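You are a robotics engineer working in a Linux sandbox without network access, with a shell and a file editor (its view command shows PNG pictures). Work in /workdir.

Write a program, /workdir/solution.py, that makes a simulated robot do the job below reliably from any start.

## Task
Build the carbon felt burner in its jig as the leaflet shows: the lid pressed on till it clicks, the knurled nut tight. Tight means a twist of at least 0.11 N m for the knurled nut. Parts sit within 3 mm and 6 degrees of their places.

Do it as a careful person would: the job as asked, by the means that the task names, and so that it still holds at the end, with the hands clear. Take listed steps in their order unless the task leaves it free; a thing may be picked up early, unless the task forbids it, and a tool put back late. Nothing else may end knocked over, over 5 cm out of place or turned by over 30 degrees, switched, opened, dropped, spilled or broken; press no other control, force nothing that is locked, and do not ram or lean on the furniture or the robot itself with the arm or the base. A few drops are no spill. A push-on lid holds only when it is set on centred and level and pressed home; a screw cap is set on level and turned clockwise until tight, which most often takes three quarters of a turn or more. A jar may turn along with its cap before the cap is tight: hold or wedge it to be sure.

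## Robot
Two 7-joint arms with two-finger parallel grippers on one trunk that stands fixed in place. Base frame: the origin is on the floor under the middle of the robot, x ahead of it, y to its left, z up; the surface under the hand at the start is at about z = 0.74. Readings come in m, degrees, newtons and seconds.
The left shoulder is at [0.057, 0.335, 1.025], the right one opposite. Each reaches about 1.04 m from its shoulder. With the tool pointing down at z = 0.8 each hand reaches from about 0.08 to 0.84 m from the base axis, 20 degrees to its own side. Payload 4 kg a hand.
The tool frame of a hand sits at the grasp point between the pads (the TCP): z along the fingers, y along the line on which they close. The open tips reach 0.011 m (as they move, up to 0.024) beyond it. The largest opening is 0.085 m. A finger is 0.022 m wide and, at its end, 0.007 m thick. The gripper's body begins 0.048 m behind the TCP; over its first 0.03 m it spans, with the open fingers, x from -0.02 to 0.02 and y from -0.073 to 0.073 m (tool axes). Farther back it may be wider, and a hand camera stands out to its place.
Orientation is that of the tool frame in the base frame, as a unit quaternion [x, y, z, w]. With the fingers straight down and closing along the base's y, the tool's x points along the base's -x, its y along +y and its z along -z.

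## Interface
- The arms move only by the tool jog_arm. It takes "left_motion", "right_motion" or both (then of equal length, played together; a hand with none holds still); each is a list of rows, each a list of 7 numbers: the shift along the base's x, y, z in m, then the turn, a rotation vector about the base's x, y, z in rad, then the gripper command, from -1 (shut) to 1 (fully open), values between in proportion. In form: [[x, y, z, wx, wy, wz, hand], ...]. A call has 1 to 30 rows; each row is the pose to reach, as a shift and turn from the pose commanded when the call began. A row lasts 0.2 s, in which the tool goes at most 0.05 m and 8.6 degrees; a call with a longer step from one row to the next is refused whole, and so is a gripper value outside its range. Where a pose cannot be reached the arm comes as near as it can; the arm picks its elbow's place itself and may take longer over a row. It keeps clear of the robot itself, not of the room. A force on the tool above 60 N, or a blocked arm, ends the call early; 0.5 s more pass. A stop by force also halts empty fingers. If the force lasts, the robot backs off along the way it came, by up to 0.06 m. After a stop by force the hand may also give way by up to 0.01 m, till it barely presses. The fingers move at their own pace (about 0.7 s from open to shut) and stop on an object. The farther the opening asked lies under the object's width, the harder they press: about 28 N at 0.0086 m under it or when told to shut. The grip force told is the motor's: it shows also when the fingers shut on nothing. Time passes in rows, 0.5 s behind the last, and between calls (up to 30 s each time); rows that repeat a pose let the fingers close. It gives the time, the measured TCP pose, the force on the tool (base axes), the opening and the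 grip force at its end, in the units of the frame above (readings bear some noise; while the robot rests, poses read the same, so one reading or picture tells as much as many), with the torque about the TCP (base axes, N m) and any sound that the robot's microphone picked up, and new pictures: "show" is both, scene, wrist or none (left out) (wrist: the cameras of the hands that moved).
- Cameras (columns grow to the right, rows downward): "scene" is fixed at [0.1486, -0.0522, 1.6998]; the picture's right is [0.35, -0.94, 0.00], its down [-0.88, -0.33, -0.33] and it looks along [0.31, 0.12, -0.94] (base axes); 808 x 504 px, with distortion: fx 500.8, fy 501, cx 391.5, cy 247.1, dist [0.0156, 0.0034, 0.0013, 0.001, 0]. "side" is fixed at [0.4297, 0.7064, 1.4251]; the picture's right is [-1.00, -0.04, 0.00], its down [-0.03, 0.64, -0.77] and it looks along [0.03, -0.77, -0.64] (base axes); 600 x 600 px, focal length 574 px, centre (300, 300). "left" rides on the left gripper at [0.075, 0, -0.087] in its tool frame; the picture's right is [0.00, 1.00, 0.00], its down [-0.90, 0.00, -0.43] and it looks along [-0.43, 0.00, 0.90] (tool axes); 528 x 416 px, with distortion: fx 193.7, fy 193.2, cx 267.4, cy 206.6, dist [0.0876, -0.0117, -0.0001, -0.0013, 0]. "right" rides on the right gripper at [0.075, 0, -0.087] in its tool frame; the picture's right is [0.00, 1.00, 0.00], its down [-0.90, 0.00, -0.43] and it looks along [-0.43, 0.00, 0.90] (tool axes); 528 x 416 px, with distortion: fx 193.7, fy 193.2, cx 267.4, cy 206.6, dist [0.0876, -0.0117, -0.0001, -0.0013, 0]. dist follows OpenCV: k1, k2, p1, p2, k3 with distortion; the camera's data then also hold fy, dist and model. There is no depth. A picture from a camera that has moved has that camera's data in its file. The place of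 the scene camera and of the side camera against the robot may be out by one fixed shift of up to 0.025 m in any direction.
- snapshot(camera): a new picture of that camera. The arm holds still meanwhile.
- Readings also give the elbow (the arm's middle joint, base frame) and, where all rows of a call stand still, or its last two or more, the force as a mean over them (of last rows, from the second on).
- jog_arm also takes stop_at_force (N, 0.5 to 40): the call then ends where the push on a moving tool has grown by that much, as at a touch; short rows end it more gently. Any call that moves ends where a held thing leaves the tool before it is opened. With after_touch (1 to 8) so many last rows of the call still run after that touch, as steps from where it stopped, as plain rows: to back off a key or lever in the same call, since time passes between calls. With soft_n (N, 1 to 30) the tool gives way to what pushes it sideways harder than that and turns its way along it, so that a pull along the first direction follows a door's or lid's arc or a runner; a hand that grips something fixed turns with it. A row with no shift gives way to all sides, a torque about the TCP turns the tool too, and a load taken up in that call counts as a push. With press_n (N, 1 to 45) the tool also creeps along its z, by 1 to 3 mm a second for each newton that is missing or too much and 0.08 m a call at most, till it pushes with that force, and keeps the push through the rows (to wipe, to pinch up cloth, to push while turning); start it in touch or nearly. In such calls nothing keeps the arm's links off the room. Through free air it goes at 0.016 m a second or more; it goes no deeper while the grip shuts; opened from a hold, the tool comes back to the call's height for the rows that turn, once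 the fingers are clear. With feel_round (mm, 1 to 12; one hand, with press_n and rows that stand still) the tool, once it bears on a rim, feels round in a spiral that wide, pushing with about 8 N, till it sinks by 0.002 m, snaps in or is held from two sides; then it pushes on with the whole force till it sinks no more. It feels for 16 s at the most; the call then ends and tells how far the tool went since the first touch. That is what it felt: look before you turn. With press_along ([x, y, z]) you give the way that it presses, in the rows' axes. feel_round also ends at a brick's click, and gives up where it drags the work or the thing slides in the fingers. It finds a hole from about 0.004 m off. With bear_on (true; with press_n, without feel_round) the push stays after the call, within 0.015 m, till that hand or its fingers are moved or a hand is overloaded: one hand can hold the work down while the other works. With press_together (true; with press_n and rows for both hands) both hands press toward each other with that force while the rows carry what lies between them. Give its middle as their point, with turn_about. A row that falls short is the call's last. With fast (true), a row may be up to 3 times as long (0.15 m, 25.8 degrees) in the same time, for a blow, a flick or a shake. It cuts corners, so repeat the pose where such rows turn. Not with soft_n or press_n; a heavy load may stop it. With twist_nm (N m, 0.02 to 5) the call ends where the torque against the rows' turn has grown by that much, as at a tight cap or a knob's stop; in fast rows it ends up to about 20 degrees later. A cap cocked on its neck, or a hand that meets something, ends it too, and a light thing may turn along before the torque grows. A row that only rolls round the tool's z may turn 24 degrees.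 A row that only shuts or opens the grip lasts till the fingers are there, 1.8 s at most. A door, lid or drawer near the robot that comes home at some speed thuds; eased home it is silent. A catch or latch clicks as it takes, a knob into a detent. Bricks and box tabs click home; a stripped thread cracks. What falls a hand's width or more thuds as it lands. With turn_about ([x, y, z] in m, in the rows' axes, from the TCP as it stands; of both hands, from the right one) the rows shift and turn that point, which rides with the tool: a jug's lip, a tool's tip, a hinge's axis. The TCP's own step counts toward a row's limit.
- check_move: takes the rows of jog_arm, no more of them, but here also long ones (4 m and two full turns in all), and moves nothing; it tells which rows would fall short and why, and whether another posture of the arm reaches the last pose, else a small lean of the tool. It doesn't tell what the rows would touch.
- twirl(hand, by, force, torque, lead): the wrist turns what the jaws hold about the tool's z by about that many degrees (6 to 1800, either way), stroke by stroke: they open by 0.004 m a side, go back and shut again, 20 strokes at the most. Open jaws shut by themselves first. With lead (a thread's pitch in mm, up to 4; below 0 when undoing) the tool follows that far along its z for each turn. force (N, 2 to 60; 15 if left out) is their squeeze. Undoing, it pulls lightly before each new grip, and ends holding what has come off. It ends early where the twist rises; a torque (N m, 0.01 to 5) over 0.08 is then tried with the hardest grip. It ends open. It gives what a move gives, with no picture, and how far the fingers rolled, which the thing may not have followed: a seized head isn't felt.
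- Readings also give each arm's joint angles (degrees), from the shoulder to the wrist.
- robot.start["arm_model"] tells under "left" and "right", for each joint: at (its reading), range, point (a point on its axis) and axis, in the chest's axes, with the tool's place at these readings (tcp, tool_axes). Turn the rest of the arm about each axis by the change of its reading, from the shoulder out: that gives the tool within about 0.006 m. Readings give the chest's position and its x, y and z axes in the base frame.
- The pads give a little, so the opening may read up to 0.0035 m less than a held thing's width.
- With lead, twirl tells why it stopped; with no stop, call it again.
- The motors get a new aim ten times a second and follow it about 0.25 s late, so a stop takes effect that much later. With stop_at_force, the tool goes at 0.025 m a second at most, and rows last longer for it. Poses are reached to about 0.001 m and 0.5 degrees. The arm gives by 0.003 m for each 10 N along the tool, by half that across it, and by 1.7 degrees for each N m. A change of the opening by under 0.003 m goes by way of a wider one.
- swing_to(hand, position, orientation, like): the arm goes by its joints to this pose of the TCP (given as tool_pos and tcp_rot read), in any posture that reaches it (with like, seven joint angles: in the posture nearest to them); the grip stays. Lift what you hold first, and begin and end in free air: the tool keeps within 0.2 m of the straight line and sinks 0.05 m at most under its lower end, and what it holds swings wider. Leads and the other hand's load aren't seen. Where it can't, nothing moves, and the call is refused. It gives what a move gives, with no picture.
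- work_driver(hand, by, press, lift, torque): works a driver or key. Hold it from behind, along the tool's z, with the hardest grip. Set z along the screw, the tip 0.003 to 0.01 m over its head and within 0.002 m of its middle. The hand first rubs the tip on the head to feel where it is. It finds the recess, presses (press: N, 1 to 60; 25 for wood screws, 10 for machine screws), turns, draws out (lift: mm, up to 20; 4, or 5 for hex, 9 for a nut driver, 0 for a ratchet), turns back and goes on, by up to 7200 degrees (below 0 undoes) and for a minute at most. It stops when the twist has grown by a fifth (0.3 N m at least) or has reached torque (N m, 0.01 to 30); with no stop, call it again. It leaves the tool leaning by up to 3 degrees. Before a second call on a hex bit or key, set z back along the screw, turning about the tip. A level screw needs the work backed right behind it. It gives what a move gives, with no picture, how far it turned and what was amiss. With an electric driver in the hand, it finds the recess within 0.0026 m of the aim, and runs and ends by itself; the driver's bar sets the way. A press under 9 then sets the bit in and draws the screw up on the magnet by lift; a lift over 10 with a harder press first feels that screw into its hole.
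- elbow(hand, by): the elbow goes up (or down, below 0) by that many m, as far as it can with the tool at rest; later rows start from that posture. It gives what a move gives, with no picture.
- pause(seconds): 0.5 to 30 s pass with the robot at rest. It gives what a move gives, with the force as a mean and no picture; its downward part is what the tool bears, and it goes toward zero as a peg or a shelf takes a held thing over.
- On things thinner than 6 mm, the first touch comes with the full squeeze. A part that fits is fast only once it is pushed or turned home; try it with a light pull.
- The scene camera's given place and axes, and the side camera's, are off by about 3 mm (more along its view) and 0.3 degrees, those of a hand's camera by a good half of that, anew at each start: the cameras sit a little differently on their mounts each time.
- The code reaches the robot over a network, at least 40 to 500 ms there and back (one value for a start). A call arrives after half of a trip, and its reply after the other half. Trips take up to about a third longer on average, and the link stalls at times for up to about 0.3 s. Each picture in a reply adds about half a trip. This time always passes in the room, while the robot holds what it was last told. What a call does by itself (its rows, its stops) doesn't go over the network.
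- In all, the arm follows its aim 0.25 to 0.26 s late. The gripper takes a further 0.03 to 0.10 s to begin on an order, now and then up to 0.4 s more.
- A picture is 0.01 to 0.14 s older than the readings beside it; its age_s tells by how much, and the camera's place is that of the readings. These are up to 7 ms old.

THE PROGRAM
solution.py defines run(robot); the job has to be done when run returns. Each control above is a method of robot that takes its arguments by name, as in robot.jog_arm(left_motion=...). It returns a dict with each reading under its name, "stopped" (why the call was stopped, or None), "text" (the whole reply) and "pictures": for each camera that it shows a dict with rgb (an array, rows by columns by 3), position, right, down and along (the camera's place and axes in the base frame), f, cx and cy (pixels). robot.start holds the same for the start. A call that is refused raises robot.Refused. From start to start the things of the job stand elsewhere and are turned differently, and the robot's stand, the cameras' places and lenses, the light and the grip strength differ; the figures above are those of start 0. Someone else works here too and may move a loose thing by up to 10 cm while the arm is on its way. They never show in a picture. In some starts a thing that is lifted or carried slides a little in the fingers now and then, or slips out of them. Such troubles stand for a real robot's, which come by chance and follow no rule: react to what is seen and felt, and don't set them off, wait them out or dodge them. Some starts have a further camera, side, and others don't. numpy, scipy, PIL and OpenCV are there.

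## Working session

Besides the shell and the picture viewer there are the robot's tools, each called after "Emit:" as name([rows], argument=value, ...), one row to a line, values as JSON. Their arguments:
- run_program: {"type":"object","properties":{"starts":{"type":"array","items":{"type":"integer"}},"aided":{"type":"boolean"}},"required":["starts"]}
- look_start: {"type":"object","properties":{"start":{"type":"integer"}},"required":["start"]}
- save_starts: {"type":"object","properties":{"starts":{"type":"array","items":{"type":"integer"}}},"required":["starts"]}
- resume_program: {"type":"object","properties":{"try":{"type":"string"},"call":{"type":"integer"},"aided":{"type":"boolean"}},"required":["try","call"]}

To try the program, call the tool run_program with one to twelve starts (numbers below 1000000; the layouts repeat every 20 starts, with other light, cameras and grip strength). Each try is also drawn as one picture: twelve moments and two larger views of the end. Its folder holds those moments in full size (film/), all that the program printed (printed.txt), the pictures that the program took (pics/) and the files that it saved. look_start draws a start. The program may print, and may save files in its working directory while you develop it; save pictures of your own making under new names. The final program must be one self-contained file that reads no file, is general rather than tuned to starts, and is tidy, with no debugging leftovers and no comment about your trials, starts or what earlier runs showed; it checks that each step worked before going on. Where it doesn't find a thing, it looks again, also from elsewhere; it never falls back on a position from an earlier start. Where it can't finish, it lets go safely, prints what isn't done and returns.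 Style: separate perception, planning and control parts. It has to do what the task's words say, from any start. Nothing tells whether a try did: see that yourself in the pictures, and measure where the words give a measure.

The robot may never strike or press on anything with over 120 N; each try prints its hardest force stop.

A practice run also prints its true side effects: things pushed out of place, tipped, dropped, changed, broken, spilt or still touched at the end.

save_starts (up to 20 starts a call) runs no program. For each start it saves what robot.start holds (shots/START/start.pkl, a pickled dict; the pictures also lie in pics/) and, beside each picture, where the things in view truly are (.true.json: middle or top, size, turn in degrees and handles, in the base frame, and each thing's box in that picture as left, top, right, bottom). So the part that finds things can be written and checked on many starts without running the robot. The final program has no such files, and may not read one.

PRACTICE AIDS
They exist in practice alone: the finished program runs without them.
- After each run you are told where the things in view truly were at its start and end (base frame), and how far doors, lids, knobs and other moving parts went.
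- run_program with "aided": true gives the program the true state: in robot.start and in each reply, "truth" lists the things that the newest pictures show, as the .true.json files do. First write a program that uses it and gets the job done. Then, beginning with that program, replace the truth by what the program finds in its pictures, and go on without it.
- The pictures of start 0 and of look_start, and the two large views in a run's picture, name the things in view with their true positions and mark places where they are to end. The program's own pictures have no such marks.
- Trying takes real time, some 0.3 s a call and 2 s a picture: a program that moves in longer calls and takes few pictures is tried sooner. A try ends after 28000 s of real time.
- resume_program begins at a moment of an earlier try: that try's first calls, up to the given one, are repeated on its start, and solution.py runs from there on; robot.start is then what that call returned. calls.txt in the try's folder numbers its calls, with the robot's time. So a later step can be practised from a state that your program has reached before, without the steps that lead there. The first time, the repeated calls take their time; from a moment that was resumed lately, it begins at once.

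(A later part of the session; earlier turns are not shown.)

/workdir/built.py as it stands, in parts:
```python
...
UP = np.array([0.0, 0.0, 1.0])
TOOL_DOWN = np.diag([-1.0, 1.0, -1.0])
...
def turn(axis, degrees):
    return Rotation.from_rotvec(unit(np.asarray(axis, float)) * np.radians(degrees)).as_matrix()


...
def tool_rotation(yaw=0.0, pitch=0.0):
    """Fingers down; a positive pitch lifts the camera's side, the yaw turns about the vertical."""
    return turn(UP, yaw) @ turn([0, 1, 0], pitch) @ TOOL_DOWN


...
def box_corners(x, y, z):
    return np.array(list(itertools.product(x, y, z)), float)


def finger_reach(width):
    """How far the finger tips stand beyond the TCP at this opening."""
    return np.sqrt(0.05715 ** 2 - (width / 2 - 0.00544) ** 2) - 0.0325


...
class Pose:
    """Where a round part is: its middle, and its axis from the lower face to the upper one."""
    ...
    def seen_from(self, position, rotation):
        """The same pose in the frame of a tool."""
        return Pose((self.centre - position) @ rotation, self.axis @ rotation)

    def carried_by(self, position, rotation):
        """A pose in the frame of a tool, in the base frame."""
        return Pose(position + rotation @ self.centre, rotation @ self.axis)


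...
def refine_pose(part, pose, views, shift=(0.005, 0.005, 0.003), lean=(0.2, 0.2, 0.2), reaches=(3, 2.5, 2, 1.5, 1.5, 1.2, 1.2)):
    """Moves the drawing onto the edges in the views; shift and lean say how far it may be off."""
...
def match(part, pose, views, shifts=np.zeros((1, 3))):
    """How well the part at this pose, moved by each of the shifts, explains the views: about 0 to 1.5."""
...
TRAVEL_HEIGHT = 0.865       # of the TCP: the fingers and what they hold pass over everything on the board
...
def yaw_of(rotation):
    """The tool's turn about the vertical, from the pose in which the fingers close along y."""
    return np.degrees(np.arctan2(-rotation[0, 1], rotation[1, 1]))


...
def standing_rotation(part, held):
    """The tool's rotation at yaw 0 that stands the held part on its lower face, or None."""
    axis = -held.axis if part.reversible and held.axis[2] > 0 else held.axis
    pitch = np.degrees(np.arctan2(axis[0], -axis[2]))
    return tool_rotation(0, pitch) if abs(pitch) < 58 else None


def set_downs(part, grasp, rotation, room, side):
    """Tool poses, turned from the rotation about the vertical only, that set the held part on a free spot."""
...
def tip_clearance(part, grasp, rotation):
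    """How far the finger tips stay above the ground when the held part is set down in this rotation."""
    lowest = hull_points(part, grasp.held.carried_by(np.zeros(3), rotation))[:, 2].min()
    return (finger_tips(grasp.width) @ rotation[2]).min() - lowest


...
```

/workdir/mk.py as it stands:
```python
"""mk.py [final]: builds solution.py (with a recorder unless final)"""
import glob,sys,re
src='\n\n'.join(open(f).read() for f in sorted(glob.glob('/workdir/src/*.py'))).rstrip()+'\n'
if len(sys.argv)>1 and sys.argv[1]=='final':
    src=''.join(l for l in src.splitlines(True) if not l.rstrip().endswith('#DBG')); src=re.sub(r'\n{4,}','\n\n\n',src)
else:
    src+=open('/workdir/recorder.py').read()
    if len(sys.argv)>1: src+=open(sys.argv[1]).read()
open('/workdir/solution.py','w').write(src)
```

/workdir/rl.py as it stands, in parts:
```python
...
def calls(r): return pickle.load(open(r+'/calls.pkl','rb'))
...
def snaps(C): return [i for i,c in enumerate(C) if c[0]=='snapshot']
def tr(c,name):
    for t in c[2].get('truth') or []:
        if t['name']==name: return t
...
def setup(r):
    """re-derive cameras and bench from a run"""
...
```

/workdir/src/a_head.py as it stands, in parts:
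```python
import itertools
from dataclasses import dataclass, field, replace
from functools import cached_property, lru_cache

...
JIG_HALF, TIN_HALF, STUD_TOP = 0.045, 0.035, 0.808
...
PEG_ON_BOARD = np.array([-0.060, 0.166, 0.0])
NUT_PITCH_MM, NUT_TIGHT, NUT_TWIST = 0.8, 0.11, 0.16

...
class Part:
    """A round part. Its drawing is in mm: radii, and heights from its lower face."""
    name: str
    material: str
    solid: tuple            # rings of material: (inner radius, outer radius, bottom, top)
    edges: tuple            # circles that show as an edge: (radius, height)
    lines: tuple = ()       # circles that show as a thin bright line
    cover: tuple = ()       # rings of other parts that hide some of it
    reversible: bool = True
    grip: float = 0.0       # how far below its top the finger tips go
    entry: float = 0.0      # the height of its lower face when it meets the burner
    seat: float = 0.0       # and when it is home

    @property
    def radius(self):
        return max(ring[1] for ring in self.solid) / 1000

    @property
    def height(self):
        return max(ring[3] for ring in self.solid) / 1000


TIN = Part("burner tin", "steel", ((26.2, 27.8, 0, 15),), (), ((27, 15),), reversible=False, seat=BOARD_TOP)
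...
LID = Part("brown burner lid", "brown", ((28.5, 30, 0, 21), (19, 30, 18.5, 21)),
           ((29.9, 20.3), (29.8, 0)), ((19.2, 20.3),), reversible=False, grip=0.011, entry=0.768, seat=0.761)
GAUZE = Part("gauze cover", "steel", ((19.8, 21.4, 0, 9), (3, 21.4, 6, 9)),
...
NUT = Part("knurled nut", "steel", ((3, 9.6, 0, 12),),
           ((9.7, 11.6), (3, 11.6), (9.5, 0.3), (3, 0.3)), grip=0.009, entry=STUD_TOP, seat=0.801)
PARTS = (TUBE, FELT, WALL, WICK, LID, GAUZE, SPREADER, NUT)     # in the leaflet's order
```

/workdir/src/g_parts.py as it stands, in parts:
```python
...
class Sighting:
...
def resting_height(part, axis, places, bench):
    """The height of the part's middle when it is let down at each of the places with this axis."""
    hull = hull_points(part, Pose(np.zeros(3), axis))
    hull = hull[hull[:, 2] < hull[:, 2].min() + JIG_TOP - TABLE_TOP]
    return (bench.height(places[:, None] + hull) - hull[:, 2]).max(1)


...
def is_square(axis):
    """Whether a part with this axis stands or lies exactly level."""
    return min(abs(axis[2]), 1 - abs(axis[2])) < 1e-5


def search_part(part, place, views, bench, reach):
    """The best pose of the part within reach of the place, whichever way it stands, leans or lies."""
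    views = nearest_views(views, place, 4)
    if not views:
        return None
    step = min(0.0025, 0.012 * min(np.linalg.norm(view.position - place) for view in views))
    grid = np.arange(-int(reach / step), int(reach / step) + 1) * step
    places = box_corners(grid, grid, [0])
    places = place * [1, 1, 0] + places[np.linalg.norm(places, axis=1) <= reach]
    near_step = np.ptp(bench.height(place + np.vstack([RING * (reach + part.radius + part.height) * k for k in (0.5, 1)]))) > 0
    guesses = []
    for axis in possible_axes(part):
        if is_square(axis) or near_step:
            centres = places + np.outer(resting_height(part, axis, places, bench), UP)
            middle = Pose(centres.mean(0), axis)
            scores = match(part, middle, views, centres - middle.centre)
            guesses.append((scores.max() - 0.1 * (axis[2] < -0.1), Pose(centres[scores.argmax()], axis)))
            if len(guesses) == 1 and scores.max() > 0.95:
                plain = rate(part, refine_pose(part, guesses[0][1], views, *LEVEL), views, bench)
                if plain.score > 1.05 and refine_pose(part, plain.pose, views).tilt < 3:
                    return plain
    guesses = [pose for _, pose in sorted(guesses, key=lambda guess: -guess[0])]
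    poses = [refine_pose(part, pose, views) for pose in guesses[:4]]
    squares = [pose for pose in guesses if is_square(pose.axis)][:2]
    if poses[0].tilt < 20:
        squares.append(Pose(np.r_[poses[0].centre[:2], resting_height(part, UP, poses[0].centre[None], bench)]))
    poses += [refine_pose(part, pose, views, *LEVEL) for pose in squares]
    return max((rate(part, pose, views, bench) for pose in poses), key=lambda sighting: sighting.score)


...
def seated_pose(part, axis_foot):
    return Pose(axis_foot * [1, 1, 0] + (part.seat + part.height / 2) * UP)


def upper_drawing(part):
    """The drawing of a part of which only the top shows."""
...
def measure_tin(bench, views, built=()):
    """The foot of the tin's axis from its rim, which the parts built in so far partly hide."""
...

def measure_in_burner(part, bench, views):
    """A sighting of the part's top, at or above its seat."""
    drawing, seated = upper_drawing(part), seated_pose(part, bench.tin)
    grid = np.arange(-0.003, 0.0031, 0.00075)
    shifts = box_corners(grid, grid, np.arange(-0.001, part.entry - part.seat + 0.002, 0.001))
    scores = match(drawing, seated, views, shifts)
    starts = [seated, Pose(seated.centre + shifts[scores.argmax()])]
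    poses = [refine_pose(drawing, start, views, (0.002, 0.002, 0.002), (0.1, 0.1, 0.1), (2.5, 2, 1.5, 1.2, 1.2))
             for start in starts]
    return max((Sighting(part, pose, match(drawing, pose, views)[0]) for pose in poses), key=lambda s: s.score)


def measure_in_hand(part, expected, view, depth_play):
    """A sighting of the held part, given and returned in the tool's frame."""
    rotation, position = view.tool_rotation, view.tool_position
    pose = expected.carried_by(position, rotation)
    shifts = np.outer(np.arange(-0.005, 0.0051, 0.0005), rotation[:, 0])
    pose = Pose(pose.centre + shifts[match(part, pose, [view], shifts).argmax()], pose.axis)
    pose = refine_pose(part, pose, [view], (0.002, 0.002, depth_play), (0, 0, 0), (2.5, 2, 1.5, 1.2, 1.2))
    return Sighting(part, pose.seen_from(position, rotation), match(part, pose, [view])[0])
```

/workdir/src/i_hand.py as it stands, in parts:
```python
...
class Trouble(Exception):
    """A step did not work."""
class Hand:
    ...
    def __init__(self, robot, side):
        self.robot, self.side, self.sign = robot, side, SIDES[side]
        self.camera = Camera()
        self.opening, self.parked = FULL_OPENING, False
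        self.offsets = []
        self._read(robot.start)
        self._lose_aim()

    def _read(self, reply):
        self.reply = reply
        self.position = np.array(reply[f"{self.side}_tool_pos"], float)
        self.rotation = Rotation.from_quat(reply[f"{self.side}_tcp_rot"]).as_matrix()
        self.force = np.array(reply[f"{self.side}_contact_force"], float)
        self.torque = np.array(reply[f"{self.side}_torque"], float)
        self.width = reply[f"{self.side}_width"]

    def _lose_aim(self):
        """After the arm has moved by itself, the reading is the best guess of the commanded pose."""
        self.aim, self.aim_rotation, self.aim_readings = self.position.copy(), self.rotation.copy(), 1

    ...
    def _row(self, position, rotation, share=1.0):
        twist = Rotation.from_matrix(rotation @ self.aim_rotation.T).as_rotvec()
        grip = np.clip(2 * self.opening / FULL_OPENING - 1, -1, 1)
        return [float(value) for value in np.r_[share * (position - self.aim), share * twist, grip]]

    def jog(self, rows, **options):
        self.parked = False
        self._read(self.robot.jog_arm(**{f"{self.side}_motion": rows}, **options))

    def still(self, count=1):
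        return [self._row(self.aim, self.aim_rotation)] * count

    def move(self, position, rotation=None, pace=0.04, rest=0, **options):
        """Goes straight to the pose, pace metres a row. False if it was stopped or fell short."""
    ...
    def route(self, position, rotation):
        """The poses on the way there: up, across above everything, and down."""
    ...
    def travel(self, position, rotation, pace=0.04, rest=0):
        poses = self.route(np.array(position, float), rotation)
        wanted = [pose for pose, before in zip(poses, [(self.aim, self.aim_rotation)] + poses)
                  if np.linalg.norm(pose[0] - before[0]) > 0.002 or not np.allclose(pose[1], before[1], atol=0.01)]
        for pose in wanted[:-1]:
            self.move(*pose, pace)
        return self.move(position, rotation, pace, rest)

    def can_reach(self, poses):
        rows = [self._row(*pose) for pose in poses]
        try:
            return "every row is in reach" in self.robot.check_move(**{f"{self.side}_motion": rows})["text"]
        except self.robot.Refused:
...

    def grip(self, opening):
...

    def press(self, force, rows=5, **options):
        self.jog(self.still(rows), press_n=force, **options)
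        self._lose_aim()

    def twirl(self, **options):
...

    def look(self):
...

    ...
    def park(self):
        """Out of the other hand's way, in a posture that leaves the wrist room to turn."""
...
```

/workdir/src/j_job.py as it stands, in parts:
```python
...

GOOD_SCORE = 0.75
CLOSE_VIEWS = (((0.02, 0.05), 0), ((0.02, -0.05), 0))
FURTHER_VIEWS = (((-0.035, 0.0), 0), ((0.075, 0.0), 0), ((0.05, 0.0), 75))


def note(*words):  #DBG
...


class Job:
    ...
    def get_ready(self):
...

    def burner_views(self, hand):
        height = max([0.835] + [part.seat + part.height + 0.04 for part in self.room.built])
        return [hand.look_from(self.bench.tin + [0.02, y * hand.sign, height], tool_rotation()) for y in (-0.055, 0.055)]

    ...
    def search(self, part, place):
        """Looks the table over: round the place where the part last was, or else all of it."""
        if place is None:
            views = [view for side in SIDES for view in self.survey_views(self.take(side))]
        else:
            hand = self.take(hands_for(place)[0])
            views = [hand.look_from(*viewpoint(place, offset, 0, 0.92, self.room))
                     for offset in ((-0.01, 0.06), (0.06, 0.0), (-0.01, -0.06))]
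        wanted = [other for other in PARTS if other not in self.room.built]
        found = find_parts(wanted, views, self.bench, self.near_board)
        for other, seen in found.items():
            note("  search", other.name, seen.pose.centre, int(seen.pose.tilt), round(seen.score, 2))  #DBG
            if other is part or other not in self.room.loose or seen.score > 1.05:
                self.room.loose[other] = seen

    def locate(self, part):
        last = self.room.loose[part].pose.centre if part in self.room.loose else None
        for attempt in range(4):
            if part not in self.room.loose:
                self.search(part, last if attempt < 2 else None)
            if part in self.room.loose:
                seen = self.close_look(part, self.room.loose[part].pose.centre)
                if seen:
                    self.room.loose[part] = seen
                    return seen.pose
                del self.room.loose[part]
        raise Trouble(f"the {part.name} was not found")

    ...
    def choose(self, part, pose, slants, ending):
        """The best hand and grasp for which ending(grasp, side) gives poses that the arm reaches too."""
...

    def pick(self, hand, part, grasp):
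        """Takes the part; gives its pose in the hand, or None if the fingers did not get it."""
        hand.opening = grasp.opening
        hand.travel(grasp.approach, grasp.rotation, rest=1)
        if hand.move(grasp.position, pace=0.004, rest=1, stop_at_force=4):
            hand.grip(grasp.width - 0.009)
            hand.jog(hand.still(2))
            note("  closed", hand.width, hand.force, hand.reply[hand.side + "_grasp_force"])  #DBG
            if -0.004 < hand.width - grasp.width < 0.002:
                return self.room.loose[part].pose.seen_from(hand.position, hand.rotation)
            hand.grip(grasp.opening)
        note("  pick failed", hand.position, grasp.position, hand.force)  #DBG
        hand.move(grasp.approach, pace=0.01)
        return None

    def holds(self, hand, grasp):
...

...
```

View /workdir/v/a1.png

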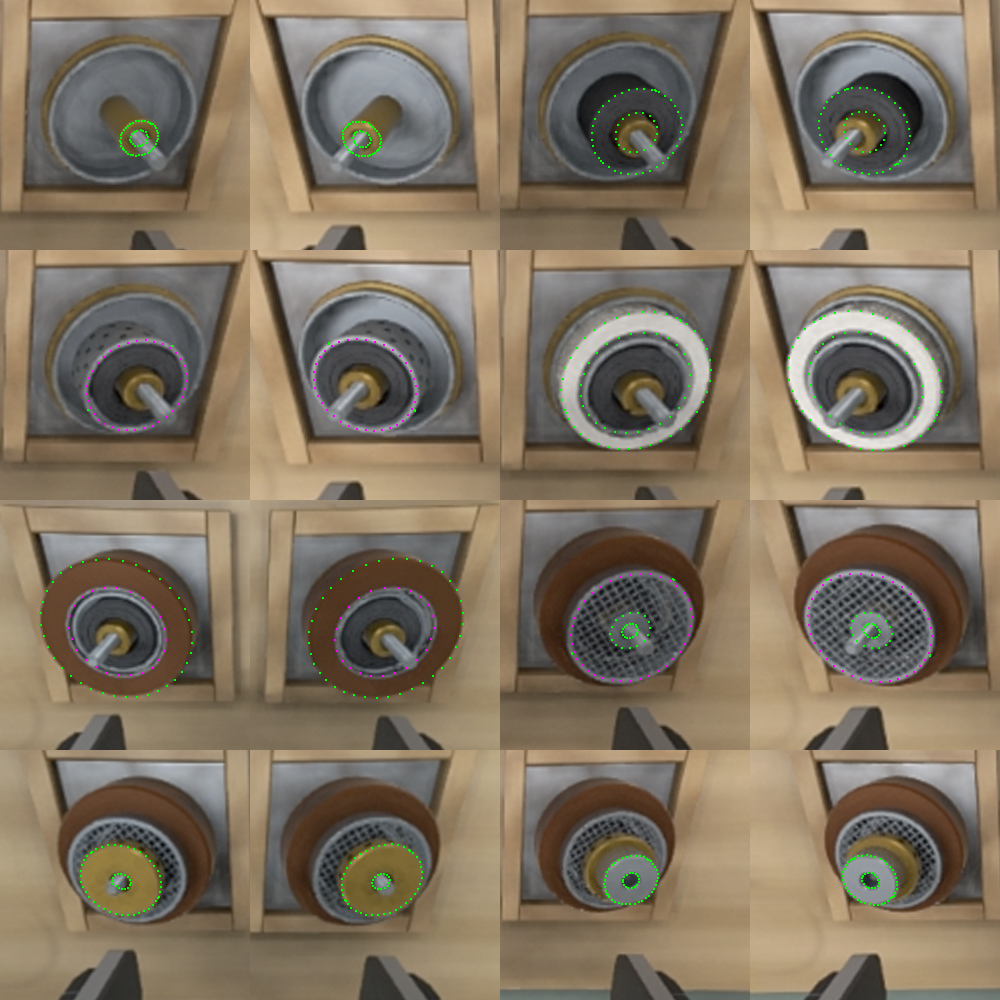

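```bash
cd /workdir && sed -n '246,258p;356,368p' runs/011_start18/calls.txt | cut -c1-200; python3 - <<'E'
from rl import *
C=calls('runs/011_start18')
for i in (253,361): print(C[i][0],{k:v for k,v in C[i][1].items() if 'motion' not in k},[k for k in C[i][2]]); print(C[i][2]['text'])
print({l for c in C for l in c[2].get('text','').splitlines() if 'heard' in l or 'sound' in l})
E
cat > solution.py <<'E'
import numpy as np
def run(robot):
    r=robot.jog_arm(left_motion=[[0,0,0,0,0,0,-1]]*3)
    r=robot.jog_arm(left_motion=[[0,0,0,0,0,0,-1]]*3)
    print(r['left_width'],r['left_grasp_force'],r['left_torque'],r['left_tool_pos'])
    from scipy.spatial.transform import Rotation as R
    q0=R.from_quat(r['left_tcp_rot'])
    for k in range(14):
        r=robot.jog_arm(left_motion=[[0,0,0,0,0,-np.radians(1.0),-1]]*4)
        print(k,round(np.degrees((R.from_quat(r['left_tcp_rot'])*q0.inv()).as_rotvec()[2]),2),r['left_torque'],r['left_contact_force'],[l for l in r['text'].splitlines() if 'heard' in l or 'mean' in l])
        if abs(r['left_torque'][2])>0.3: break
    r=robot.jog_arm(left_motion=[[0,0,0,0,0,0,-0.2]]*3)
    print(r['text'])
E
```

```text
246 342.3 s jog_arm
247 345.3 s jog_arm
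248 347.0 s jog_arm
249 348.0 s jog_arm
250 349.1 s jog_arm
251 350.1 s jog_arm
252 351.1 s jog_arm
253 353.0 s jog_arm
254 355.2 s jog_arm
255 356.5 s jog_arm
256 357.6 s jog_arm
257 358.6 s jog_arm
258 359.7 s jog_arm
356 481.5 s jog_arm
357 482.5 s jog_arm
358 484.3 s jog_arm
359 485.7 s jog_arm
360 556.3 s twirl
361 626.0 s twirl
362 663.3 s twirl
363 664.1 s jog_arm
364 665.2 s jog_arm
365 665.9 s jog_arm
366 667.2 s jog_arm
367 671.5 s swing_to
368 674.7 s jog_arm
jog_arm {'press_n': 22} ['stopped', 'text', 'time', 'left_tool_pos', 'left_tcp_rot', 'left_contact_force', 'left_mean force', 'left_torque', 'left_width', 'left_grasp_force', 'left_joint angles', 'left_elbow', 'right_tool_pos', 'right_tcp_rot', 'right_contact_force', 'right_mean force', 'right_torque', 'right_width', 'right_grasp_force', 'right_joint angles', 'right_elbow', "right joints allow a turn about the tool's z of", 'chest position', 'chest axes', 'heard', 'truth', 'pictures']
time: 355.2
left_tool_pos: [0.3997, 0.3798, 1.1004]
left_tcp_rot: [-0.173, 0.985, -0.001, 0.002]
left_contact_force: [-0.2, 0.2, 0.5]
left_mean force: [0.05, -0.01, -0.08]
left_torque: [-0.01, 0.02, 0.0]
left_width: 0.0851
left_grasp_force: 0.1
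left_joint angles: [-65.8, 13.0, -70.3, 90.8, 12.2, 84.7, 155.0]
left_elbow: [0.0892, 0.415, 1.4375]
right_tool_pos: [0.4249, 0.0517, 0.8034]
right_tcp_rot: [-0.002, 1.0, -0.002, 0.001]
right_contact_force: [-2.7, -2.8, 20.6]
right_mean force: [-2.68, -2.93, 18.63]
right_torque: [-0.25, 0.06, 0.01]
right_width: 0.0433
right_grasp_force: 5.6
right_joint angles: [20.7, 55.0, -47.8, 86.3, 45.1, 59.3, 100.0]
right_elbow: [0.3803, -0.2157, 1.2698]
right joints allow a turn about the tool's z of: [350.0, -90.0]
chest position: [-0.0003, -0.0003, 1.0247]
chest axes: [[1.0, 0.0, 0.0004], [0.0, 1.0, 0.0001], [-0.0004, -0.0001, 1.0]]
heard: snap
twirl {'hand': 'left', 'by': 1800, 'force': 20, 'torque': 0.16, 'lead': 0.8} ['stopped', 'text', 'time', 'left_tool_pos', 'left_tcp_rot', 'left_contact_force', 'left_mean force', 'left_torque', 'left_width', 'left_grasp_force', 'left_joint angles', 'left_elbow', 'right_tool_pos', 'right_tcp_rot', 'right_contact_force', 'right_mean force', 'right_torque', 'right_width', 'right_grasp_force', 'right_joint angles', 'right_elbow', 'chest position', 'chest axes', 'fingers rolled', 'strokes', 'truth', 'pictures']
time: 663.3
left_tool_pos: [0.4251, 0.0499, 0.8343]
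left_tcp_rot: [-0.353, 0.936, 0.004, -0.005]
left_contact_force: [0.3, 0.6, -0.1]
left_mean force: [-0.08, 0.0, -0.06]
left_torque: [0.01, 0.02, -0.02]
left_width: 0.0298
left_grasp_force: 0.0
left_joint angles: [14.6, 41.0, -35.5, 99.1, 29.3, 50.2, 75.8]
left_elbow: [0.3279, 0.2663, 1.3444]
right_tool_pos: [0.4, -0.3801, 1.1002]
right_tcp_rot: [0.174, 0.985, -0.001, 0.002]
right_contact_force: [-0.1, -0.6, 0.8]
right_mean force: [-0.03, 0.12, 0.06]
right_torque: [0.03, -0.03, 0.03]
right_width: 0.0847
right_grasp_force: 0.1
right_joint angles: [-68.8, 16.7, -78.2, 90.7, 16.5, 85.9, 149.9]
right_elbow: [0.0914, -0.4422, 1.432]
chest position: [0.0, -0.0002, 1.0247]
chest axes: [[1.0, 0.0, 0.0], [0.0, 1.0, 0.0], [0.0, 0.0, 1.0]]
fingers rolled: 296.0
strokes: 4
stopped: the twist at the wrist rose to the torque asked for
{'heard: snap'}
```

Emit:
resume_program(try="011_start18", call=362, aided=true)

```text
start 18: the program ran to its end; ended at 725 s after 17 calls; force stops 0; side effects: none; picture: runs/012_start18/film.png
truly, at the start (base frame, m): brass core tube middle [0.501, 0.006, 0.768], turned 18.0 degrees; carbon felt coil middle [0.467, 0.3, 0.752], turned 148.0 degrees; drilled inner wall middle [0.378, 0.177, 0.764], turned -86.0 degrees; white wick ring middle [0.292, 0.189, 0.763], turned -166.0 degrees; gauze cover middle [0.271, 0.068, 0.756], turned -145.0 degrees; brass flame spreader middle [0.393, -0.037, 0.757], turned -156.0 degrees; brown burner lid middle [0.453, -0.137, 0.762], turned 121.0 degrees; knurled nut middle [0.57, 0.129, 0.746], turned 177.0 degrees; burner tin middle [0.425, 0.05, 0.78], turned -90.0 degrees; felt burner leaflet middle [0.742, -0.014, 0.873], turned -90.0 degrees; felt burner project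 board middle [0.395, 0.05, 0.752], turned -90.0 degrees; red lead middle [0.534, 0.51, 0.743]; red plug middle [0.652, 0.48, 0.746], turned -90.0 degrees; red plug middle [0.652, 0.54, 0.746], turned -90.0 degrees; yellow match box middle [0.845, -0.325, 0.748], turned -75.0 degrees
truly, at the end (base frame, m): brass core tube middle [0.425, 0.05, 0.772], turned -121.0 degrees; carbon felt coil middle [0.424, 0.051, 0.768], turned -169.0 degrees; drilled inner wall middle [0.425, 0.051, 0.768], turned -87.0 degrees; white wick ring middle [0.426, 0.051, 0.767], turned -173.0 degrees; gauze cover middle [0.424, 0.05, 0.787], turned -146.0 degrees; brass flame spreader middle [0.424, 0.05, 0.796], turned -157.0 degrees; brown burner lid middle [0.425, 0.05, 0.771], turned 110.0 degrees; knurled nut middle [0.425, 0.05, 0.807], turned 150.0 degrees; burner tin middle [0.425, 0.05, 0.78], turned -91.0 degrees; felt burner project board middle [0.395, 0.05, 0.752], turned -90.0 degrees; felt burner leaflet middle [0.742, -0.014, 0.873], turned -90.0 degrees
] [-0.1, -0.6, -0.2] ['left_mean force: [-0.26, -0.12, 0.02]', 'right_mean force: [0.09, -0.03, 0.0]']
2 -2.47 [-0.03, -0.05, 0.13] [2.1, -0.7, -0.1] ['left_mean force: [1.07, -0.22, 0.18]', 'right_mean force: [-0.06, -0.01, -0.32]']
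3 -3.77 [-0.01, -0.02, 0.14] [0.2, -0.4, 0.4] ['left_mean force: [0.61, -0.01, -0.2]', 'right_mean force: [0.26, 0.03, 0.17]']
4 -4.64 [-0.01, 0.01, 0.1] [-0.7, 0.4, -0.2] ['left_mean force: [0.48, -0.33, -0.14]', 'right_mean force: [0.08, 0.0, 0.24]']
5 -5.37 [0.17, -0.06, 0.16] [0.4, 1.7, 0.3] ['left_mean force: [0.2, 1.79, -0.11]', 'right_mean force: [0.14, -0.04, 0.07]']
6 -6.92 [0.04, 0.02, 0.05] [-0.7, 0.4, -0.3] ['left_mean force: [-0.59, 0.97, -0.21]', 'right_mean force: [0.12, 0.02, 0.04]']
7 -7.76 [0.01, 0.11, 0.15] [-1.9, 0.2, 0.8] ['left_mean force: [-1.9, -0.04, 0.24]', 'right_mean force: [0.09, 0.11, -0.17]']
8 -8.45 [-0.02, 0.06, 0.19] [-1.0, 0.0, 0.1] ['left_mean force: [-0.29, 0.25, -0.1]', 'right_mean force: [0.25, -0.26, 0.08]']
9 -9.65 [-0.02, 0.0, 0.18] [0.1, 0.1, -0.2] ['left_mean force: [-0.31, 0.01, -0.06]', 'right_mean force: [-0.05, 0.4, 0.17]']
10 -10.37 [-0.05, -0.15, 0.14] [1.6, 0.0, -0.1] ['left_mean force: [1.93, -0.34, 0.12]', 'right_mean force: [0.04, 0.02, -0.11]']
11 -11.79 [-0.04, -0.06, 0.09] [1.5, 0.2, 0.1] ['left_mean force: [0.84, -0.27, -0.23]', 'right_mean force: [-0.2, -0.19, 0.02]']
12 -12.48 [-0.01, -0.03, 0.12] [-0.1, 0.0, 0.3] ['left_mean force: [-0.13, 0.08, -0.14]', 'right_mean force: [-0.42, -0.2, -0.19]']
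13 -13.79 [-0.02, -0.01, 0.08] [-0.3, -0.6, 0.1] ['left_mean force: [0.18, -0.43, -0.1]', 'right_mean force: [0.01, 0.31, 0.06]']
time: 725.2
left_tool_pos: [0.4259, 0.0502, 0.8328]
left_tcp_rot: [-0.23, 0.973, 0.002, -0.005]
left_contact_force: [-0.4, -0.1, 0.1]
left_mean force: [-0.07, 0.09, -0.26]
left_torque: [-0.01, -0.02, -0.01]
left_width: 0.0333
left_grasp_force: 0.1
left_joint angles: [12.4, 42.3, -39.3, 99.2, 32.8, 51.1, 87.7]
left_elbow: [0.3324, 0.2749, 1.3377]
right_tool_pos: [0.3999, -0.3803, 1.0997]
right_tcp_rot: [0.172, 0.985, 0.001, 0.002]
right_contact_force: [-0.2, 0.8, 0.3]
right_mean force: [0.18, -0.12, 0.03]
right_torque: [-0.04, -0.05, 0.02]
right_width: 0.0851
right_grasp_force: 0.0
right_joint angles: [-69.2, 16.3, -77.8, 90.9, 15.9, 85.5, 150.8]
right_elbow: [0.0903, -0.4377, 1.4308]
left joints allow a turn about the tool's z of: [110.0, -350.0]
chest position: [0.0, -0.0002, 1.0247]
chest axes: [[1.0, 0.0, 0.0], [0.0, 1.0, 0.0], [0.0, 0.0, 1.0]]
```

```bash
cd /workdir && cat > solution.py <<'E'
import numpy as np
def run(robot):
    r=robot.jog_arm(left_motion=[[0,0,0,0,0,0,-1]]*3)
    r=robot.jog_arm(left_motion=[[0,0,0,0,0,0,-1]]*3)
    from scipy.spatial.transform import Rotation as R
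    q0=R.from_quat(r['left_tcp_rot']); out=[]
    for k in range(20):
        r=robot.jog_arm(left_motion=[[0,0,0,0,0,-np.radians(a),-1] for a in (1,2,3,4,5)])
        ts=[r['left_torque'][2]]; h=r.get('heard')
        for j in range(3):
            r=robot.pause(seconds=0.5); ts.append(r['left_torque'][2]); h=h or r.get('heard')
        out.append('%.0f %s %s'%(np.degrees((R.from_quat(r['left_tcp_rot'])*q0.inv()).as_rotvec()[2]),ts,h or ''))
        if h: break
    r=robot.jog_arm(left_motion=[[0,0,0,0,0,0,-0.2]]*3)
    print('\n'.join(out))
E
```

```text
(no output)
```

Emit:
resume_program(try="011_start18", call=362, aided=true)

```text
start 18: the program ran to its end; ended at 797 s after 83 calls; force stops 0; side effects: none; picture: runs/013_start18/film.png
truly, at the start (base frame, m): brass core tube middle [0.501, 0.006, 0.768], turned 18.0 degrees; carbon felt coil middle [0.467, 0.3, 0.752], turned 148.0 degrees; drilled inner wall middle [0.378, 0.177, 0.764], turned -86.0 degrees; white wick ring middle [0.292, 0.189, 0.763], turned -166.0 degrees; gauze cover middle [0.271, 0.068, 0.756], turned -145.0 degrees; brass flame spreader middle [0.393, -0.037, 0.757], turned -156.0 degrees; brown burner lid middle [0.453, -0.137, 0.762], turned 121.0 degrees; knurled nut middle [0.57, 0.129, 0.746], turned 177.0 degrees; burner tin middle [0.425, 0.05, 0.78], turned -90.0 degrees; felt burner leaflet middle [0.742, -0.014, 0.873], turned -90.0 degrees; felt burner project board middle [0.395, 0.05, 0.752], turned -90.0 degrees; red lead middle [0.534, 0.51, 0.743]; red plug middle [0.652, 0.48, 0.746], turned -90.0 degrees; red plug middle [0.652, 0.54, 0.746], turned -90.0 degrees; yellow match box middle [0.845, -0.325, 0.748], turned -75.0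 degrees
truly, at the end (base frame, m): brass core tube middle [0.425, 0.05, 0.772], turned -121.0 degrees; carbon felt coil middle [0.425, 0.051, 0.768], turned -169.0 degrees; drilled inner wall middle [0.425, 0.051, 0.768], turned -87.0 degrees; white wick ring middle [0.426, 0.051, 0.767], turned -173.0 degrees; gauze cover middle [0.425, 0.05, 0.787], turned -147.0 degrees; brass flame spreader middle [0.425, 0.05, 0.796], turned -158.0 degrees; brown burner lid middle [0.425, 0.05, 0.771], turned 111.0 degrees; knurled nut middle [0.425, 0.05, 0.807], turned 135.0 degrees; burner tin middle [0.425, 0.05, 0.78], turned -90.0 degrees; felt burner project board middle [0.395, 0.05, 0.752], turned -90.0 degrees; felt burner leaflet middle [0.742, -0.014, 0.873], turned -90.0 degrees
-5 [0.21, 0.08, 0.08, 0.06] 
-10 [0.25, 0.14, 0.08, 0.1] 
-15 [0.18, 0.05, 0.08, 0.04] 
-20 [0.11, 0.07, 0.03, 0.05] 
-25 [0.13, 0.04, 0.06, 0.06] 
-30 [0.04, 0.03, 0.04, 0.06] 
-35 [0.11, 0.08, 0.05, 0.08] 
-40 [0.26, 0.14, 0.08, 0.09] 
-45 [0.27, 0.16, 0.15, 0.12] 
-50 [0.31, 0.26, 0.12, 0.12] 
-55 [0.24, 0.12, 0.14, 0.07] 
-60 [0.19, 0.12, 0.07, 0.05] 
-65 [0.19, 0.11, 0.1, 0.05] 
-70 [0.11, 0.09, 0.07, 0.1] 
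-75 [0.1, 0.07, 0.07, 0.09] 
-80 [0.06, 0.03, 0.09, 0.03] 
-85 [0.15, 0.15, 0.08, 0.13] 
-90 [0.29, 0.13, 0.19, 0.11] 
-95 [0.26, 0.15, 0.14, 0.09] 
-100 [0.22, 0.16, 0.09, 0.14]
```

```bash
cd /workdir
python3 - <<'E'
import re
p='/workdir/src/j_job.py'; s=open(p).read()
a=s.index("    def pick(self, hand, part, grasp):")
new='''    def pick(self, hand, part, pose, grasp):
        """Takes hold of the part; False if the fingers did not get it."""
        hand.opening = grasp.opening
        hand.travel(grasp.approach, grasp.rotation, rest=1)
        if hand.move(grasp.position, pace=0.004, rest=1, stop_at_force=4):
            hand.grip(grasp.width - 0.009)
            hand.jog(hand.still(2))
            note("  closed", hand.width, hand.force, hand.reply[hand.side + "_grasp_force"])  #DBG
            if hand.holds(grasp.width):
                held = pose.seen_from(hand.position, hand.rotation)
                grasp.held = Pose(held.centre * [1, 0, 1], grasp.held.axis)
                return True
            hand.grip(grasp.opening)
        note("  PICK FAILED", hand.position, grasp.position, hand.force)  #DBG
        hand.move(grasp.approach, pace=0.01)
        return False

    def carry(self, hand, part, grasp, position, rotation):
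        """Lifts the part and takes it there; gives how far it has slid in the fingers, or None if it is lost."""
        before = measure_in_hand(part, grasp.held, hand.look())
        hand.move(hand.aim + 0.02 * UP, pace=0.006)
        hand.travel(position, rotation, pace=0.025, rest=2)
        if not hand.holds(grasp.width):
            note("  LOST", hand.width, hand.position)  #DBG
            self.room.loose.pop(part, None)
            return None
        view = hand.look()
        after = measure_in_hand(part, before.pose, view)
        slid = np.linalg.norm(after.pose.centre - before.pose.centre)
        free = measure_in_hand(part, before.pose, view, loose=True)  #DBG
        note("  in hand", grasp.held.centre * 1e3, before.pose.centre * 1e3, round(before.score, 2), after.pose.centre * 1e3, round(after.score, 2), "free", free.pose.centre * 1e3, free.pose.axis, round(free.score, 2), hand.width)  #DBG
        if slid > SLID or after.score < before.score - 0.3:
            note("  SLID")  #DBG
            grasp.held = measure_in_hand(part, before.pose, view, loose=True).pose
            return max(slid, 1.01 * SLID)
        grasp.held = Pose((before.pose.centre + after.pose.centre) / 2, grasp.held.axis)
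        return slid

    def set_down(self, hand, part, grasp, position, rotation):
        """Lowers the held part till it touches, and lets go."""
        hand.travel(position + 0.03 * UP, rotation, pace=0.025)
        if hand.move(position + 0.006 * UP, pace=0.004, stop_at_force=3):
            hand.move(position - 0.004 * UP, pace=0.001, stop_at_force=2.5)
        note("  set down at", (hand.position - position) * 1e3, hand.force, hand.width)  #DBG
        self.room.loose[part] = Sighting(part, grasp.held.carried_by(hand.position, hand.rotation), 0.0)
        hand.grip(grasp.opening)
        hand.move(hand.aim - 0.04 * hand.aim_rotation[:, 2], pace=0.008)

    def put_aside(self, hand, part, grasp):
        """Stands the held part on a free spot of the board."""
        hand.move(np.r_[hand.aim[:2], max(hand.aim[2], TRAVEL_HEIGHT)], pace=0.006)
        rotation = standing_rotation(part, grasp.held)
        for end in set_downs(part, grasp, TOOL_DOWN if rotation is None else rotation, self.room, hand.side):
            if hand.can_reach(hand.route(*end)):
                return self.set_down(hand, part, grasp, *end)
        raise Trouble(f"there is no room to put the {part.name} down")

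    def stand_up(self, part, pose):
        """Puts a part that leans, lies or is hard to get at on a free spot of the board, upright if it can."""
        def upright(grasp, side):
            rotation = standing_rotation(part, grasp.held)
            if rotation is not None and tip_clearance(part, grasp, rotation) > 0.0012:
                yield from set_downs(part, grasp, rotation, self.room, side)

        def as_it_lies(grasp, side):
            yield from set_downs(part, grasp, turn(UP, -yaw_of(grasp.rotation)) @ grasp.rotation, self.room, side)

        slants = [sign * slant for slant in (15, 30, 37, 45, 53) for sign in (-1, 1)]
        plan = (self.choose(part, pose, [0], upright) or self.choose(part, pose, slants, upright)
                or self.choose(part, pose, (-90, -75, -60, 60, 75, 90), as_it_lies))
        if plan is None:
            raise Trouble(f"there is no way to take hold of the {part.name}")
        hand, grasp, (position, rotation) = plan
        if self.pick(hand, part, pose, grasp):
            hand.move(hand.aim + 0.02 * UP, pace=0.006)
            self.set_down(hand, part, grasp, position, rotation)

    def fetch(self, part):
        """Ends with the part upright in a hand beside the burner; gives the hand and its grasp."""
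        def over_burner(grasp, side):
            yield seated_pose(part, self.bench.tin).centre - TOOL_DOWN @ grasp.held.centre, TOOL_DOWN

        regrips = 0
        for _ in range(12):
            pose = self.locate(part)
            plan = pose.tilt < 0.1 and self.choose(part, pose, [0], over_burner)
            if not plan:
                self.stand_up(part, pose)
                continue
            hand, grasp, _ = plan
            if not self.pick(hand, part, pose, grasp):
                continue
            slid = self.carry(hand, part, grasp, self.bench.tin + TRAVEL_HEIGHT * UP, TOOL_DOWN)
            if slid is None:
                continue
            if slid <= SLID or regrips == 3:
                return hand, grasp
            regrips += 1
            self.put_aside(hand, part, grasp)
        raise Trouble(f"the {part.name} could not be picked up")

    # ---------------------------------------------------------------- building

    def put_on(self, hand, part, grasp):
        """Lowers the held part onto the burner, feeling round where it meets a rim; False if it stays there."""
        def tool_at(height):
            return self.bench.tin + (height + part.height / 2) * UP - TOOL_DOWN @ grasp.held.centre

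        def left_to_go():
            return hand.position[2] - tool_at(part.loose_seat)[2]

        hand.move(tool_at(STUD_TOP + 0.008), TOOL_DOWN, pace=0.01, rest=1)
        hand.move(tool_at(part.entry + 0.002), pace=0.004, stop_at_force=4)
        note("  entry", (hand.position - tool_at(part.entry + 0.002)) * 1e3)  #DBG
        for reach in (3, 3, 4, None):
            hand.move(tool_at(min(part.loose_seat - 0.003, part.seat)), pace=0.0015, stop_at_force=4)
            note("  down", (hand.position - tool_at(part.loose_seat)) * 1e3, hand.force, hand.reply["stopped"] is not None)  #DBG
            if left_to_go() < 0.0012 or reach is None or not hand.holds(grasp.width):
                break
            hand.press(8, feel_round=reach)
            note("  felt", (hand.position - tool_at(part.loose_seat)) * 1e3, hand.force, hand.reply["stopped"])  #DBG
            if left_to_go() < 0.0012:
                hand.move(np.r_[tool_at(0)[:2], hand.aim[2] + 0.0005], rest=1)
                note("  centred", (hand.position - tool_at(part.loose_seat)) * 1e3, hand.force)  #DBG
                break
        return left_to_go() < max(0.0012, (part.entry - part.loose_seat) / 3)

    def let_go(self, hand, part):
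        hand.grip(2 * part.radius + 0.010)
        hand.move(np.r_[hand.aim[:2], 0.84 + 0.015 * (part.seat > 0.78)], pace=0.012)

    def press_lid(self, hand):
        """Presses with both finger tips on the lid's top till it clicks."""
        top = self.bench.tin + (LID.seat + LID.height + finger_reach(LID_PRESS_OPENING)) * UP
        for force, yaw in ((22, 0), (32, 90), (42, 45)):
            if "snap" in hand.sounds:
                return
            hand.opening = LID_PRESS_OPENING
            hand.move(top + 0.04 * UP, tool_rotation(yaw * hand.sign), rest=3)
            hand.move(top + 0.009 * UP, pace=0.006)
            hand.move(top, pace=0.0015, stop_at_force=3)
            hand.press(force, rows=8)
            note("  lid", force, (hand.position - top) * 1e3, hand.force, hand.sounds)  #DBG
            hand.move(np.r_[hand.aim[:2], 0.84], pace=0.012)
        if "snap" not in hand.sounds:
            raise Trouble("the lid did not click")

    def run_nut_down(self, hand):
        """Twirls the nut till the twist rises."""
        hand.press(4, rows=4)
        for _ in range(5):
            hand.twirl(by=1800, force=20, torque=NUT_TWIRL, lead=NUT_PITCH_MM)
            note("  twirl", hand.position, [l for l in hand.reply["text"].splitlines() if not l.startswith(("left", "right", "chest"))])  #DBG
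            if hand.reply["stopped"]:
                break

    def tighten_nut(self, hand):
        """Turns slowly with the hardest grip till the wrist feels a twist well over the one that is asked for."""
        at = self.bench.tin + (NUT.seat + NUT.height - NUT.grip + finger_reach(2 * NUT.radius)) * UP
        start = tool_rotation(45 + 45 * hand.sign)
        for twist in NUT_TWISTS:
            hand.opening = 2 * NUT.radius + 0.012
            hand.move(np.r_[at[:2], hand.aim[2]], start, rest=2)
            hand.move(at, pace=0.004, rest=1, stop_at_force=4)
            hand.grip(0.0)
            reached = hand.holds(2 * NUT.radius) and hand.twist(90, twist)
            note("  tighten", twist, reached, hand.width, hand.torque, yaw_of(hand.rotation) - yaw_of(start), hand.reply["stopped"])  #DBG
            hand.grip(2 * NUT.radius + 0.012)
            if reached:
                return self.let_go(hand, NUT)
        raise Trouble("the knurled nut is not tight")

    def inspect(self, hand, part):
        """A sighting of the part on the burner."""
        views = self.burner_views(hand, part)
        seen = measure_in_burner(part, self.bench, views)
        note("  SEATED", part.name, (seen.pose.centre - seated_pose(part, self.bench.tin).centre) * 1e3, round(seen.pose.tilt, 1), round(seen.score, 2), "tin", self.bench.tin, "t", hand.reply["time"])  #DBG
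        if is_home(seen, self.bench) and part.seat < LID.seat:
            self.bench.tin = measure_tin(self.bench, views, self.room.built + [part])
        return seen

    def build_in(self, part):
        for _ in range(5):
            hand, grasp = self.fetch(part)
            hand.sounds.clear()
            if not self.put_on(hand, part, grasp) and hand.holds(grasp.width):
                note("  STUCK")  #DBG
                self.put_aside(hand, part, grasp)
                continue
            if part is NUT:
                self.run_nut_down(hand)
            self.let_go(hand, part)
            self.room.loose.pop(part, None)
            if part is LID:
                self.press_lid(hand)
            if part is NUT:
                hand.park()
            seen = self.inspect(hand, part)
            if is_home(seen, self.bench):
                if part is NUT:
                    self.tighten_nut(hand)
                self.room.built.append(part)
                return
            note("  NOT HOME")  #DBG
            raise Trouble("not home")  #DBG
        raise Trouble(f"the {part.name} would not go home")

    def build(self):
        self.get_ready()
        for part in PARTS:
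            self.build_in(part)
        for hand in self.hands.values():
            hand.park()


def run(robot):
    Job(robot).build()
'''
s=s[:a]+new
s=s.replace('''    def burner_views(self, hand):
        height = max([0.835] + [part.seat + part.height + 0.04 for part in self.room.built])''','''    def burner_views(self, hand, top_part=TIN):
        height = max(0.835, top_part.seat + top_part.height + 0.04)''')
s=s.replace("GOOD_SCORE = 0.75\n","GOOD_SCORE = 0.75\nSLID = 0.0009\nLID_PRESS_OPENING = 0.042\n")
s=s.replace('''                    self.room.loose[part] = seen
                    return seen.pose''','''                    self.room.loose[part] = seen
                    return settled(part, seen.pose, self.bench)''')
s=s.replace("if other is part or other not in self.room.loose or seen.score > 1.05:","if other is part or seen.score > (1.05 if other in self.room.loose else GOOD_SCORE):")
open(p,'w').write(s)

p='/workdir/src/a_head.py'; s=open(p).read()
s=s.replace("NUT_PITCH_MM, NUT_TIGHT, NUT_TWIST = 0.8, 0.11, 0.16","NUT_PITCH_MM = 0.8\nNUT_TWIRL, NUT_TWISTS = 0.16, (0.20, 0.18, 0.16, 0.15)       # N m; 0.11 counts as tight")
s=s.replace('''    seat: float = 0.0       # and when it is home
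''','''    seat: float = 0.0       # and when it is home
    travel: float = 0.0     # the last of the way there, which takes pressing or screwing

    @property
    def loose_seat(self):
        return self.seat + self.travel
''')
s=s.replace("entry=0.768, seat=0.761)","entry=0.768, seat=0.761, travel=0.004)").replace("entry=STUD_TOP, seat=0.801)","entry=STUD_TOP, seat=0.801, travel=0.005)")
open(p,'w').write(s)

p='/workdir/src/i_hand.py'; s=open(p).read()
s=s.replace("        self.offsets = []\n","        self.offsets, self.sounds = [], set()\n")
s=s.replace('''        self.width = reply[f"{self.side}_width"]
''','''        self.width = reply[f"{self.side}_width"]
        self.sounds.update(re.findall(r"[a-z]+", str(reply.get("heard") or "")))
''')
s=s.replace('''    def press(self, force''','''    def holds(self, width):
        return -0.004 < self.width - width < 0.0025

    def twist(self, degrees, torque):
        """Turns clockwise, slowly; True if the torque was felt before the turn was over."""
        rotations = [turn(-UP, degrees * (k + 1) / 30) @ self.aim_rotation for k in range(30)]
        self.jog([self._row(self.aim, rotation) for rotation in rotations], twist_nm=torque)
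        self._lose_aim()
        return bool(re.search("torque|twist", self.reply["stopped"] or ""))

    def press(self, force''')
open(p,'w').write(s)

p='/workdir/src/a_head.py'; s=open(p).read()
s=s.replace("import itertools\n","import itertools\nimport re\n"); open(p,'w').write(s)

p='/workdir/src/g_parts.py'; s=open(p).read()
a=s.index("def measure_in_burner")
s=s[:a]+'''def measure_in_burner(part, bench, views):
    """A sighting of the part's top, at or above its seat."""
    drawing, seated = upper_drawing(part), seated_pose(part, bench.tin)
    grid = np.arange(-0.003, 0.0031, 0.00075)
    shifts = box_corners(grid, grid, np.arange(-0.001, part.entry - part.seat + 0.002, 0.001))
    best = Pose(seated.centre + shifts[match(drawing, seated, views, shifts).argmax()])
    lean = (0.1 if best.centre[2] > seated.centre[2] + 0.0025 else 0.01,) * 3
    pose = refine_pose(drawing, best, views, (0.002, 0.002, 0.002), lean, (2, 1.5, 1.2, 1.2))
    return Sighting(part, pose, match(drawing, pose, views)[0])


def is_home(seen, bench):
    error = seen.pose.centre - seated_pose(seen.part, bench.tin).centre
    return seen.score > 0.5 and np.linalg.norm(error[:2]) < 0.0035 and error[2] < 0.002 and seen.pose.tilt < 5


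def measure_in_hand(part, expected, view, loose=False):
    """A sighting of the held part, given and returned in the tool's frame; a loose one may have sunk or turned."""
    rotation, position = view.tool_rotation, view.tool_position
    across, depth = np.arange(-0.006, 0.0061, 0.0005), np.arange(-0.004, 0.0121, 0.001) if loose else [0]
    shifts = box_corners(across, [0], depth) @ rotation.T
    guesses = []
    for degrees in range(-24, 25, 4) if loose else [0]:
        pose = Pose(expected.centre, turn([0, 1, 0], degrees) @ expected.axis).carried_by(position, rotation)
        scores = match(part, pose, [view], shifts)
        guesses.append((scores.max() - abs(degrees) / 500, Pose(pose.centre + shifts[scores.argmax()], pose.axis)))
    play = ((0.002, 0.002, 0.002), (0.05, 0.05, 0.05)) if loose else ((0.002, 0.002, 0.0001), (0, 0, 0))
    pose = refine_pose(part, max(guesses, key=lambda guess: guess[0])[1], [view], *play, (2.5, 2, 1.5, 1.2, 1.2))
    return Sighting(part, pose.seen_from(position, rotation), match(part, pose, [view])[0])
'''
s=s.replace('''def search_part(''','''def settled(part, pose, bench):
    """A level part's height is known better from the ground that it stands on than from pictures."""
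    height = resting_height(part, pose.axis, pose.centre[None], bench)[0]
    if is_square(pose.axis) and abs(height - pose.centre[2]) < 0.003:
        return Pose(np.r_[pose.centre[:2], height], pose.axis)
    return pose


def search_part(''')
open(p,'w').write(s)
E
python3 mk.py && python3 -c "import solution" && cat > a1.py <<'E'
from rl import *
C,cam,bench=setup('runs/011_start18')
S=snaps(C); ims=[]
for part,end in zip(PARTS,(90,155,189,223,263,298,333,374)):
    idx=[i for i in S if i<end][-2:]; vs=[view(C,cam,i) for i in idx]; t=time.time()
    s=measure_in_burner(part,bench,vs)
    print(part.name,(s.pose.centre-seated_pose(part,bench.tin).centre)*1e3,s.pose.tilt,s.score,is_home(s,bench),time.time()-t)
    k=PARTS.index(part)
    if k<7:
        s=measure_in_burner(PARTS[k+1],bench,vs); print('     absent',PARTS[k+1].name,(s.pose.centre-seated_pose(s.part,bench.tin).centre)*1e3,s.pose.tilt,s.score,is_home(s,bench))
E
OMP_NUM_THREADS=1 python3 a1.py
```

```text
brass core tube [ 0.27  0.81 -1.53] 0.06739553943008779 0.8490336528270236 True 0.2745070457458496
     absent carbon felt coil [-0.43  0.41  8.06] 3.1930270064776844 0.3303810558998326 False
carbon felt coil [1.37 1.64 2.5 ] 0.04321117172190967 0.8516534017844758 False 0.15597176551818848
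     absent drilled inner wall [ 1.53 -1.03  4.1 ] 3.029144652101385 0.47405098247166105 False
drilled inner wall [ 2.71 -0.38 -1.12] 0.12497226170989591 1.0411636554123946 True 0.14492177963256836
     absent white wick ring [ 2.97 -0.14  0.77] 0.09305621991129732 0.5928001940608879 True
white wick ring [ 0.96 -0.3  -1.41] 0.09402080883573466 1.4231412159051788 True 0.16414284706115723
     absent brown burner lid [ 0.03 -0.43  7.52] 1.71710736038631 0.5418413850123163 False
brown burner lid [ 0.23  0.05 -1.04] 0.13389063334882081 1.3259721249628185 True 0.1458897590637207
     absent gauze cover [ 0.33  0.23 -2.92] 0.034152564143706945 0.7372645482152961 True
gauze cover [ 0.97  0.11 -0.83] 0.11356770548529042 0.8653732463504371 True 0.16620993614196777
     absent brass flame spreader [0.79 0.06 2.6 ] 2.3518361594823562 0.28892112958798327 False
brass flame spreader [ 0.53  0.68 -1.96] 0.14778151900826403 1.2921671214061896 True 0.14470982551574707
     absent knurled nut [-1.67 -1.86 -1.29] 0.026120149478039412 0.2510194833428322 False
knurled nut [ 0.08  0.08 -1.09] 0.15715019681779047 1.2866891212536415 True 0.11893105506896973
```

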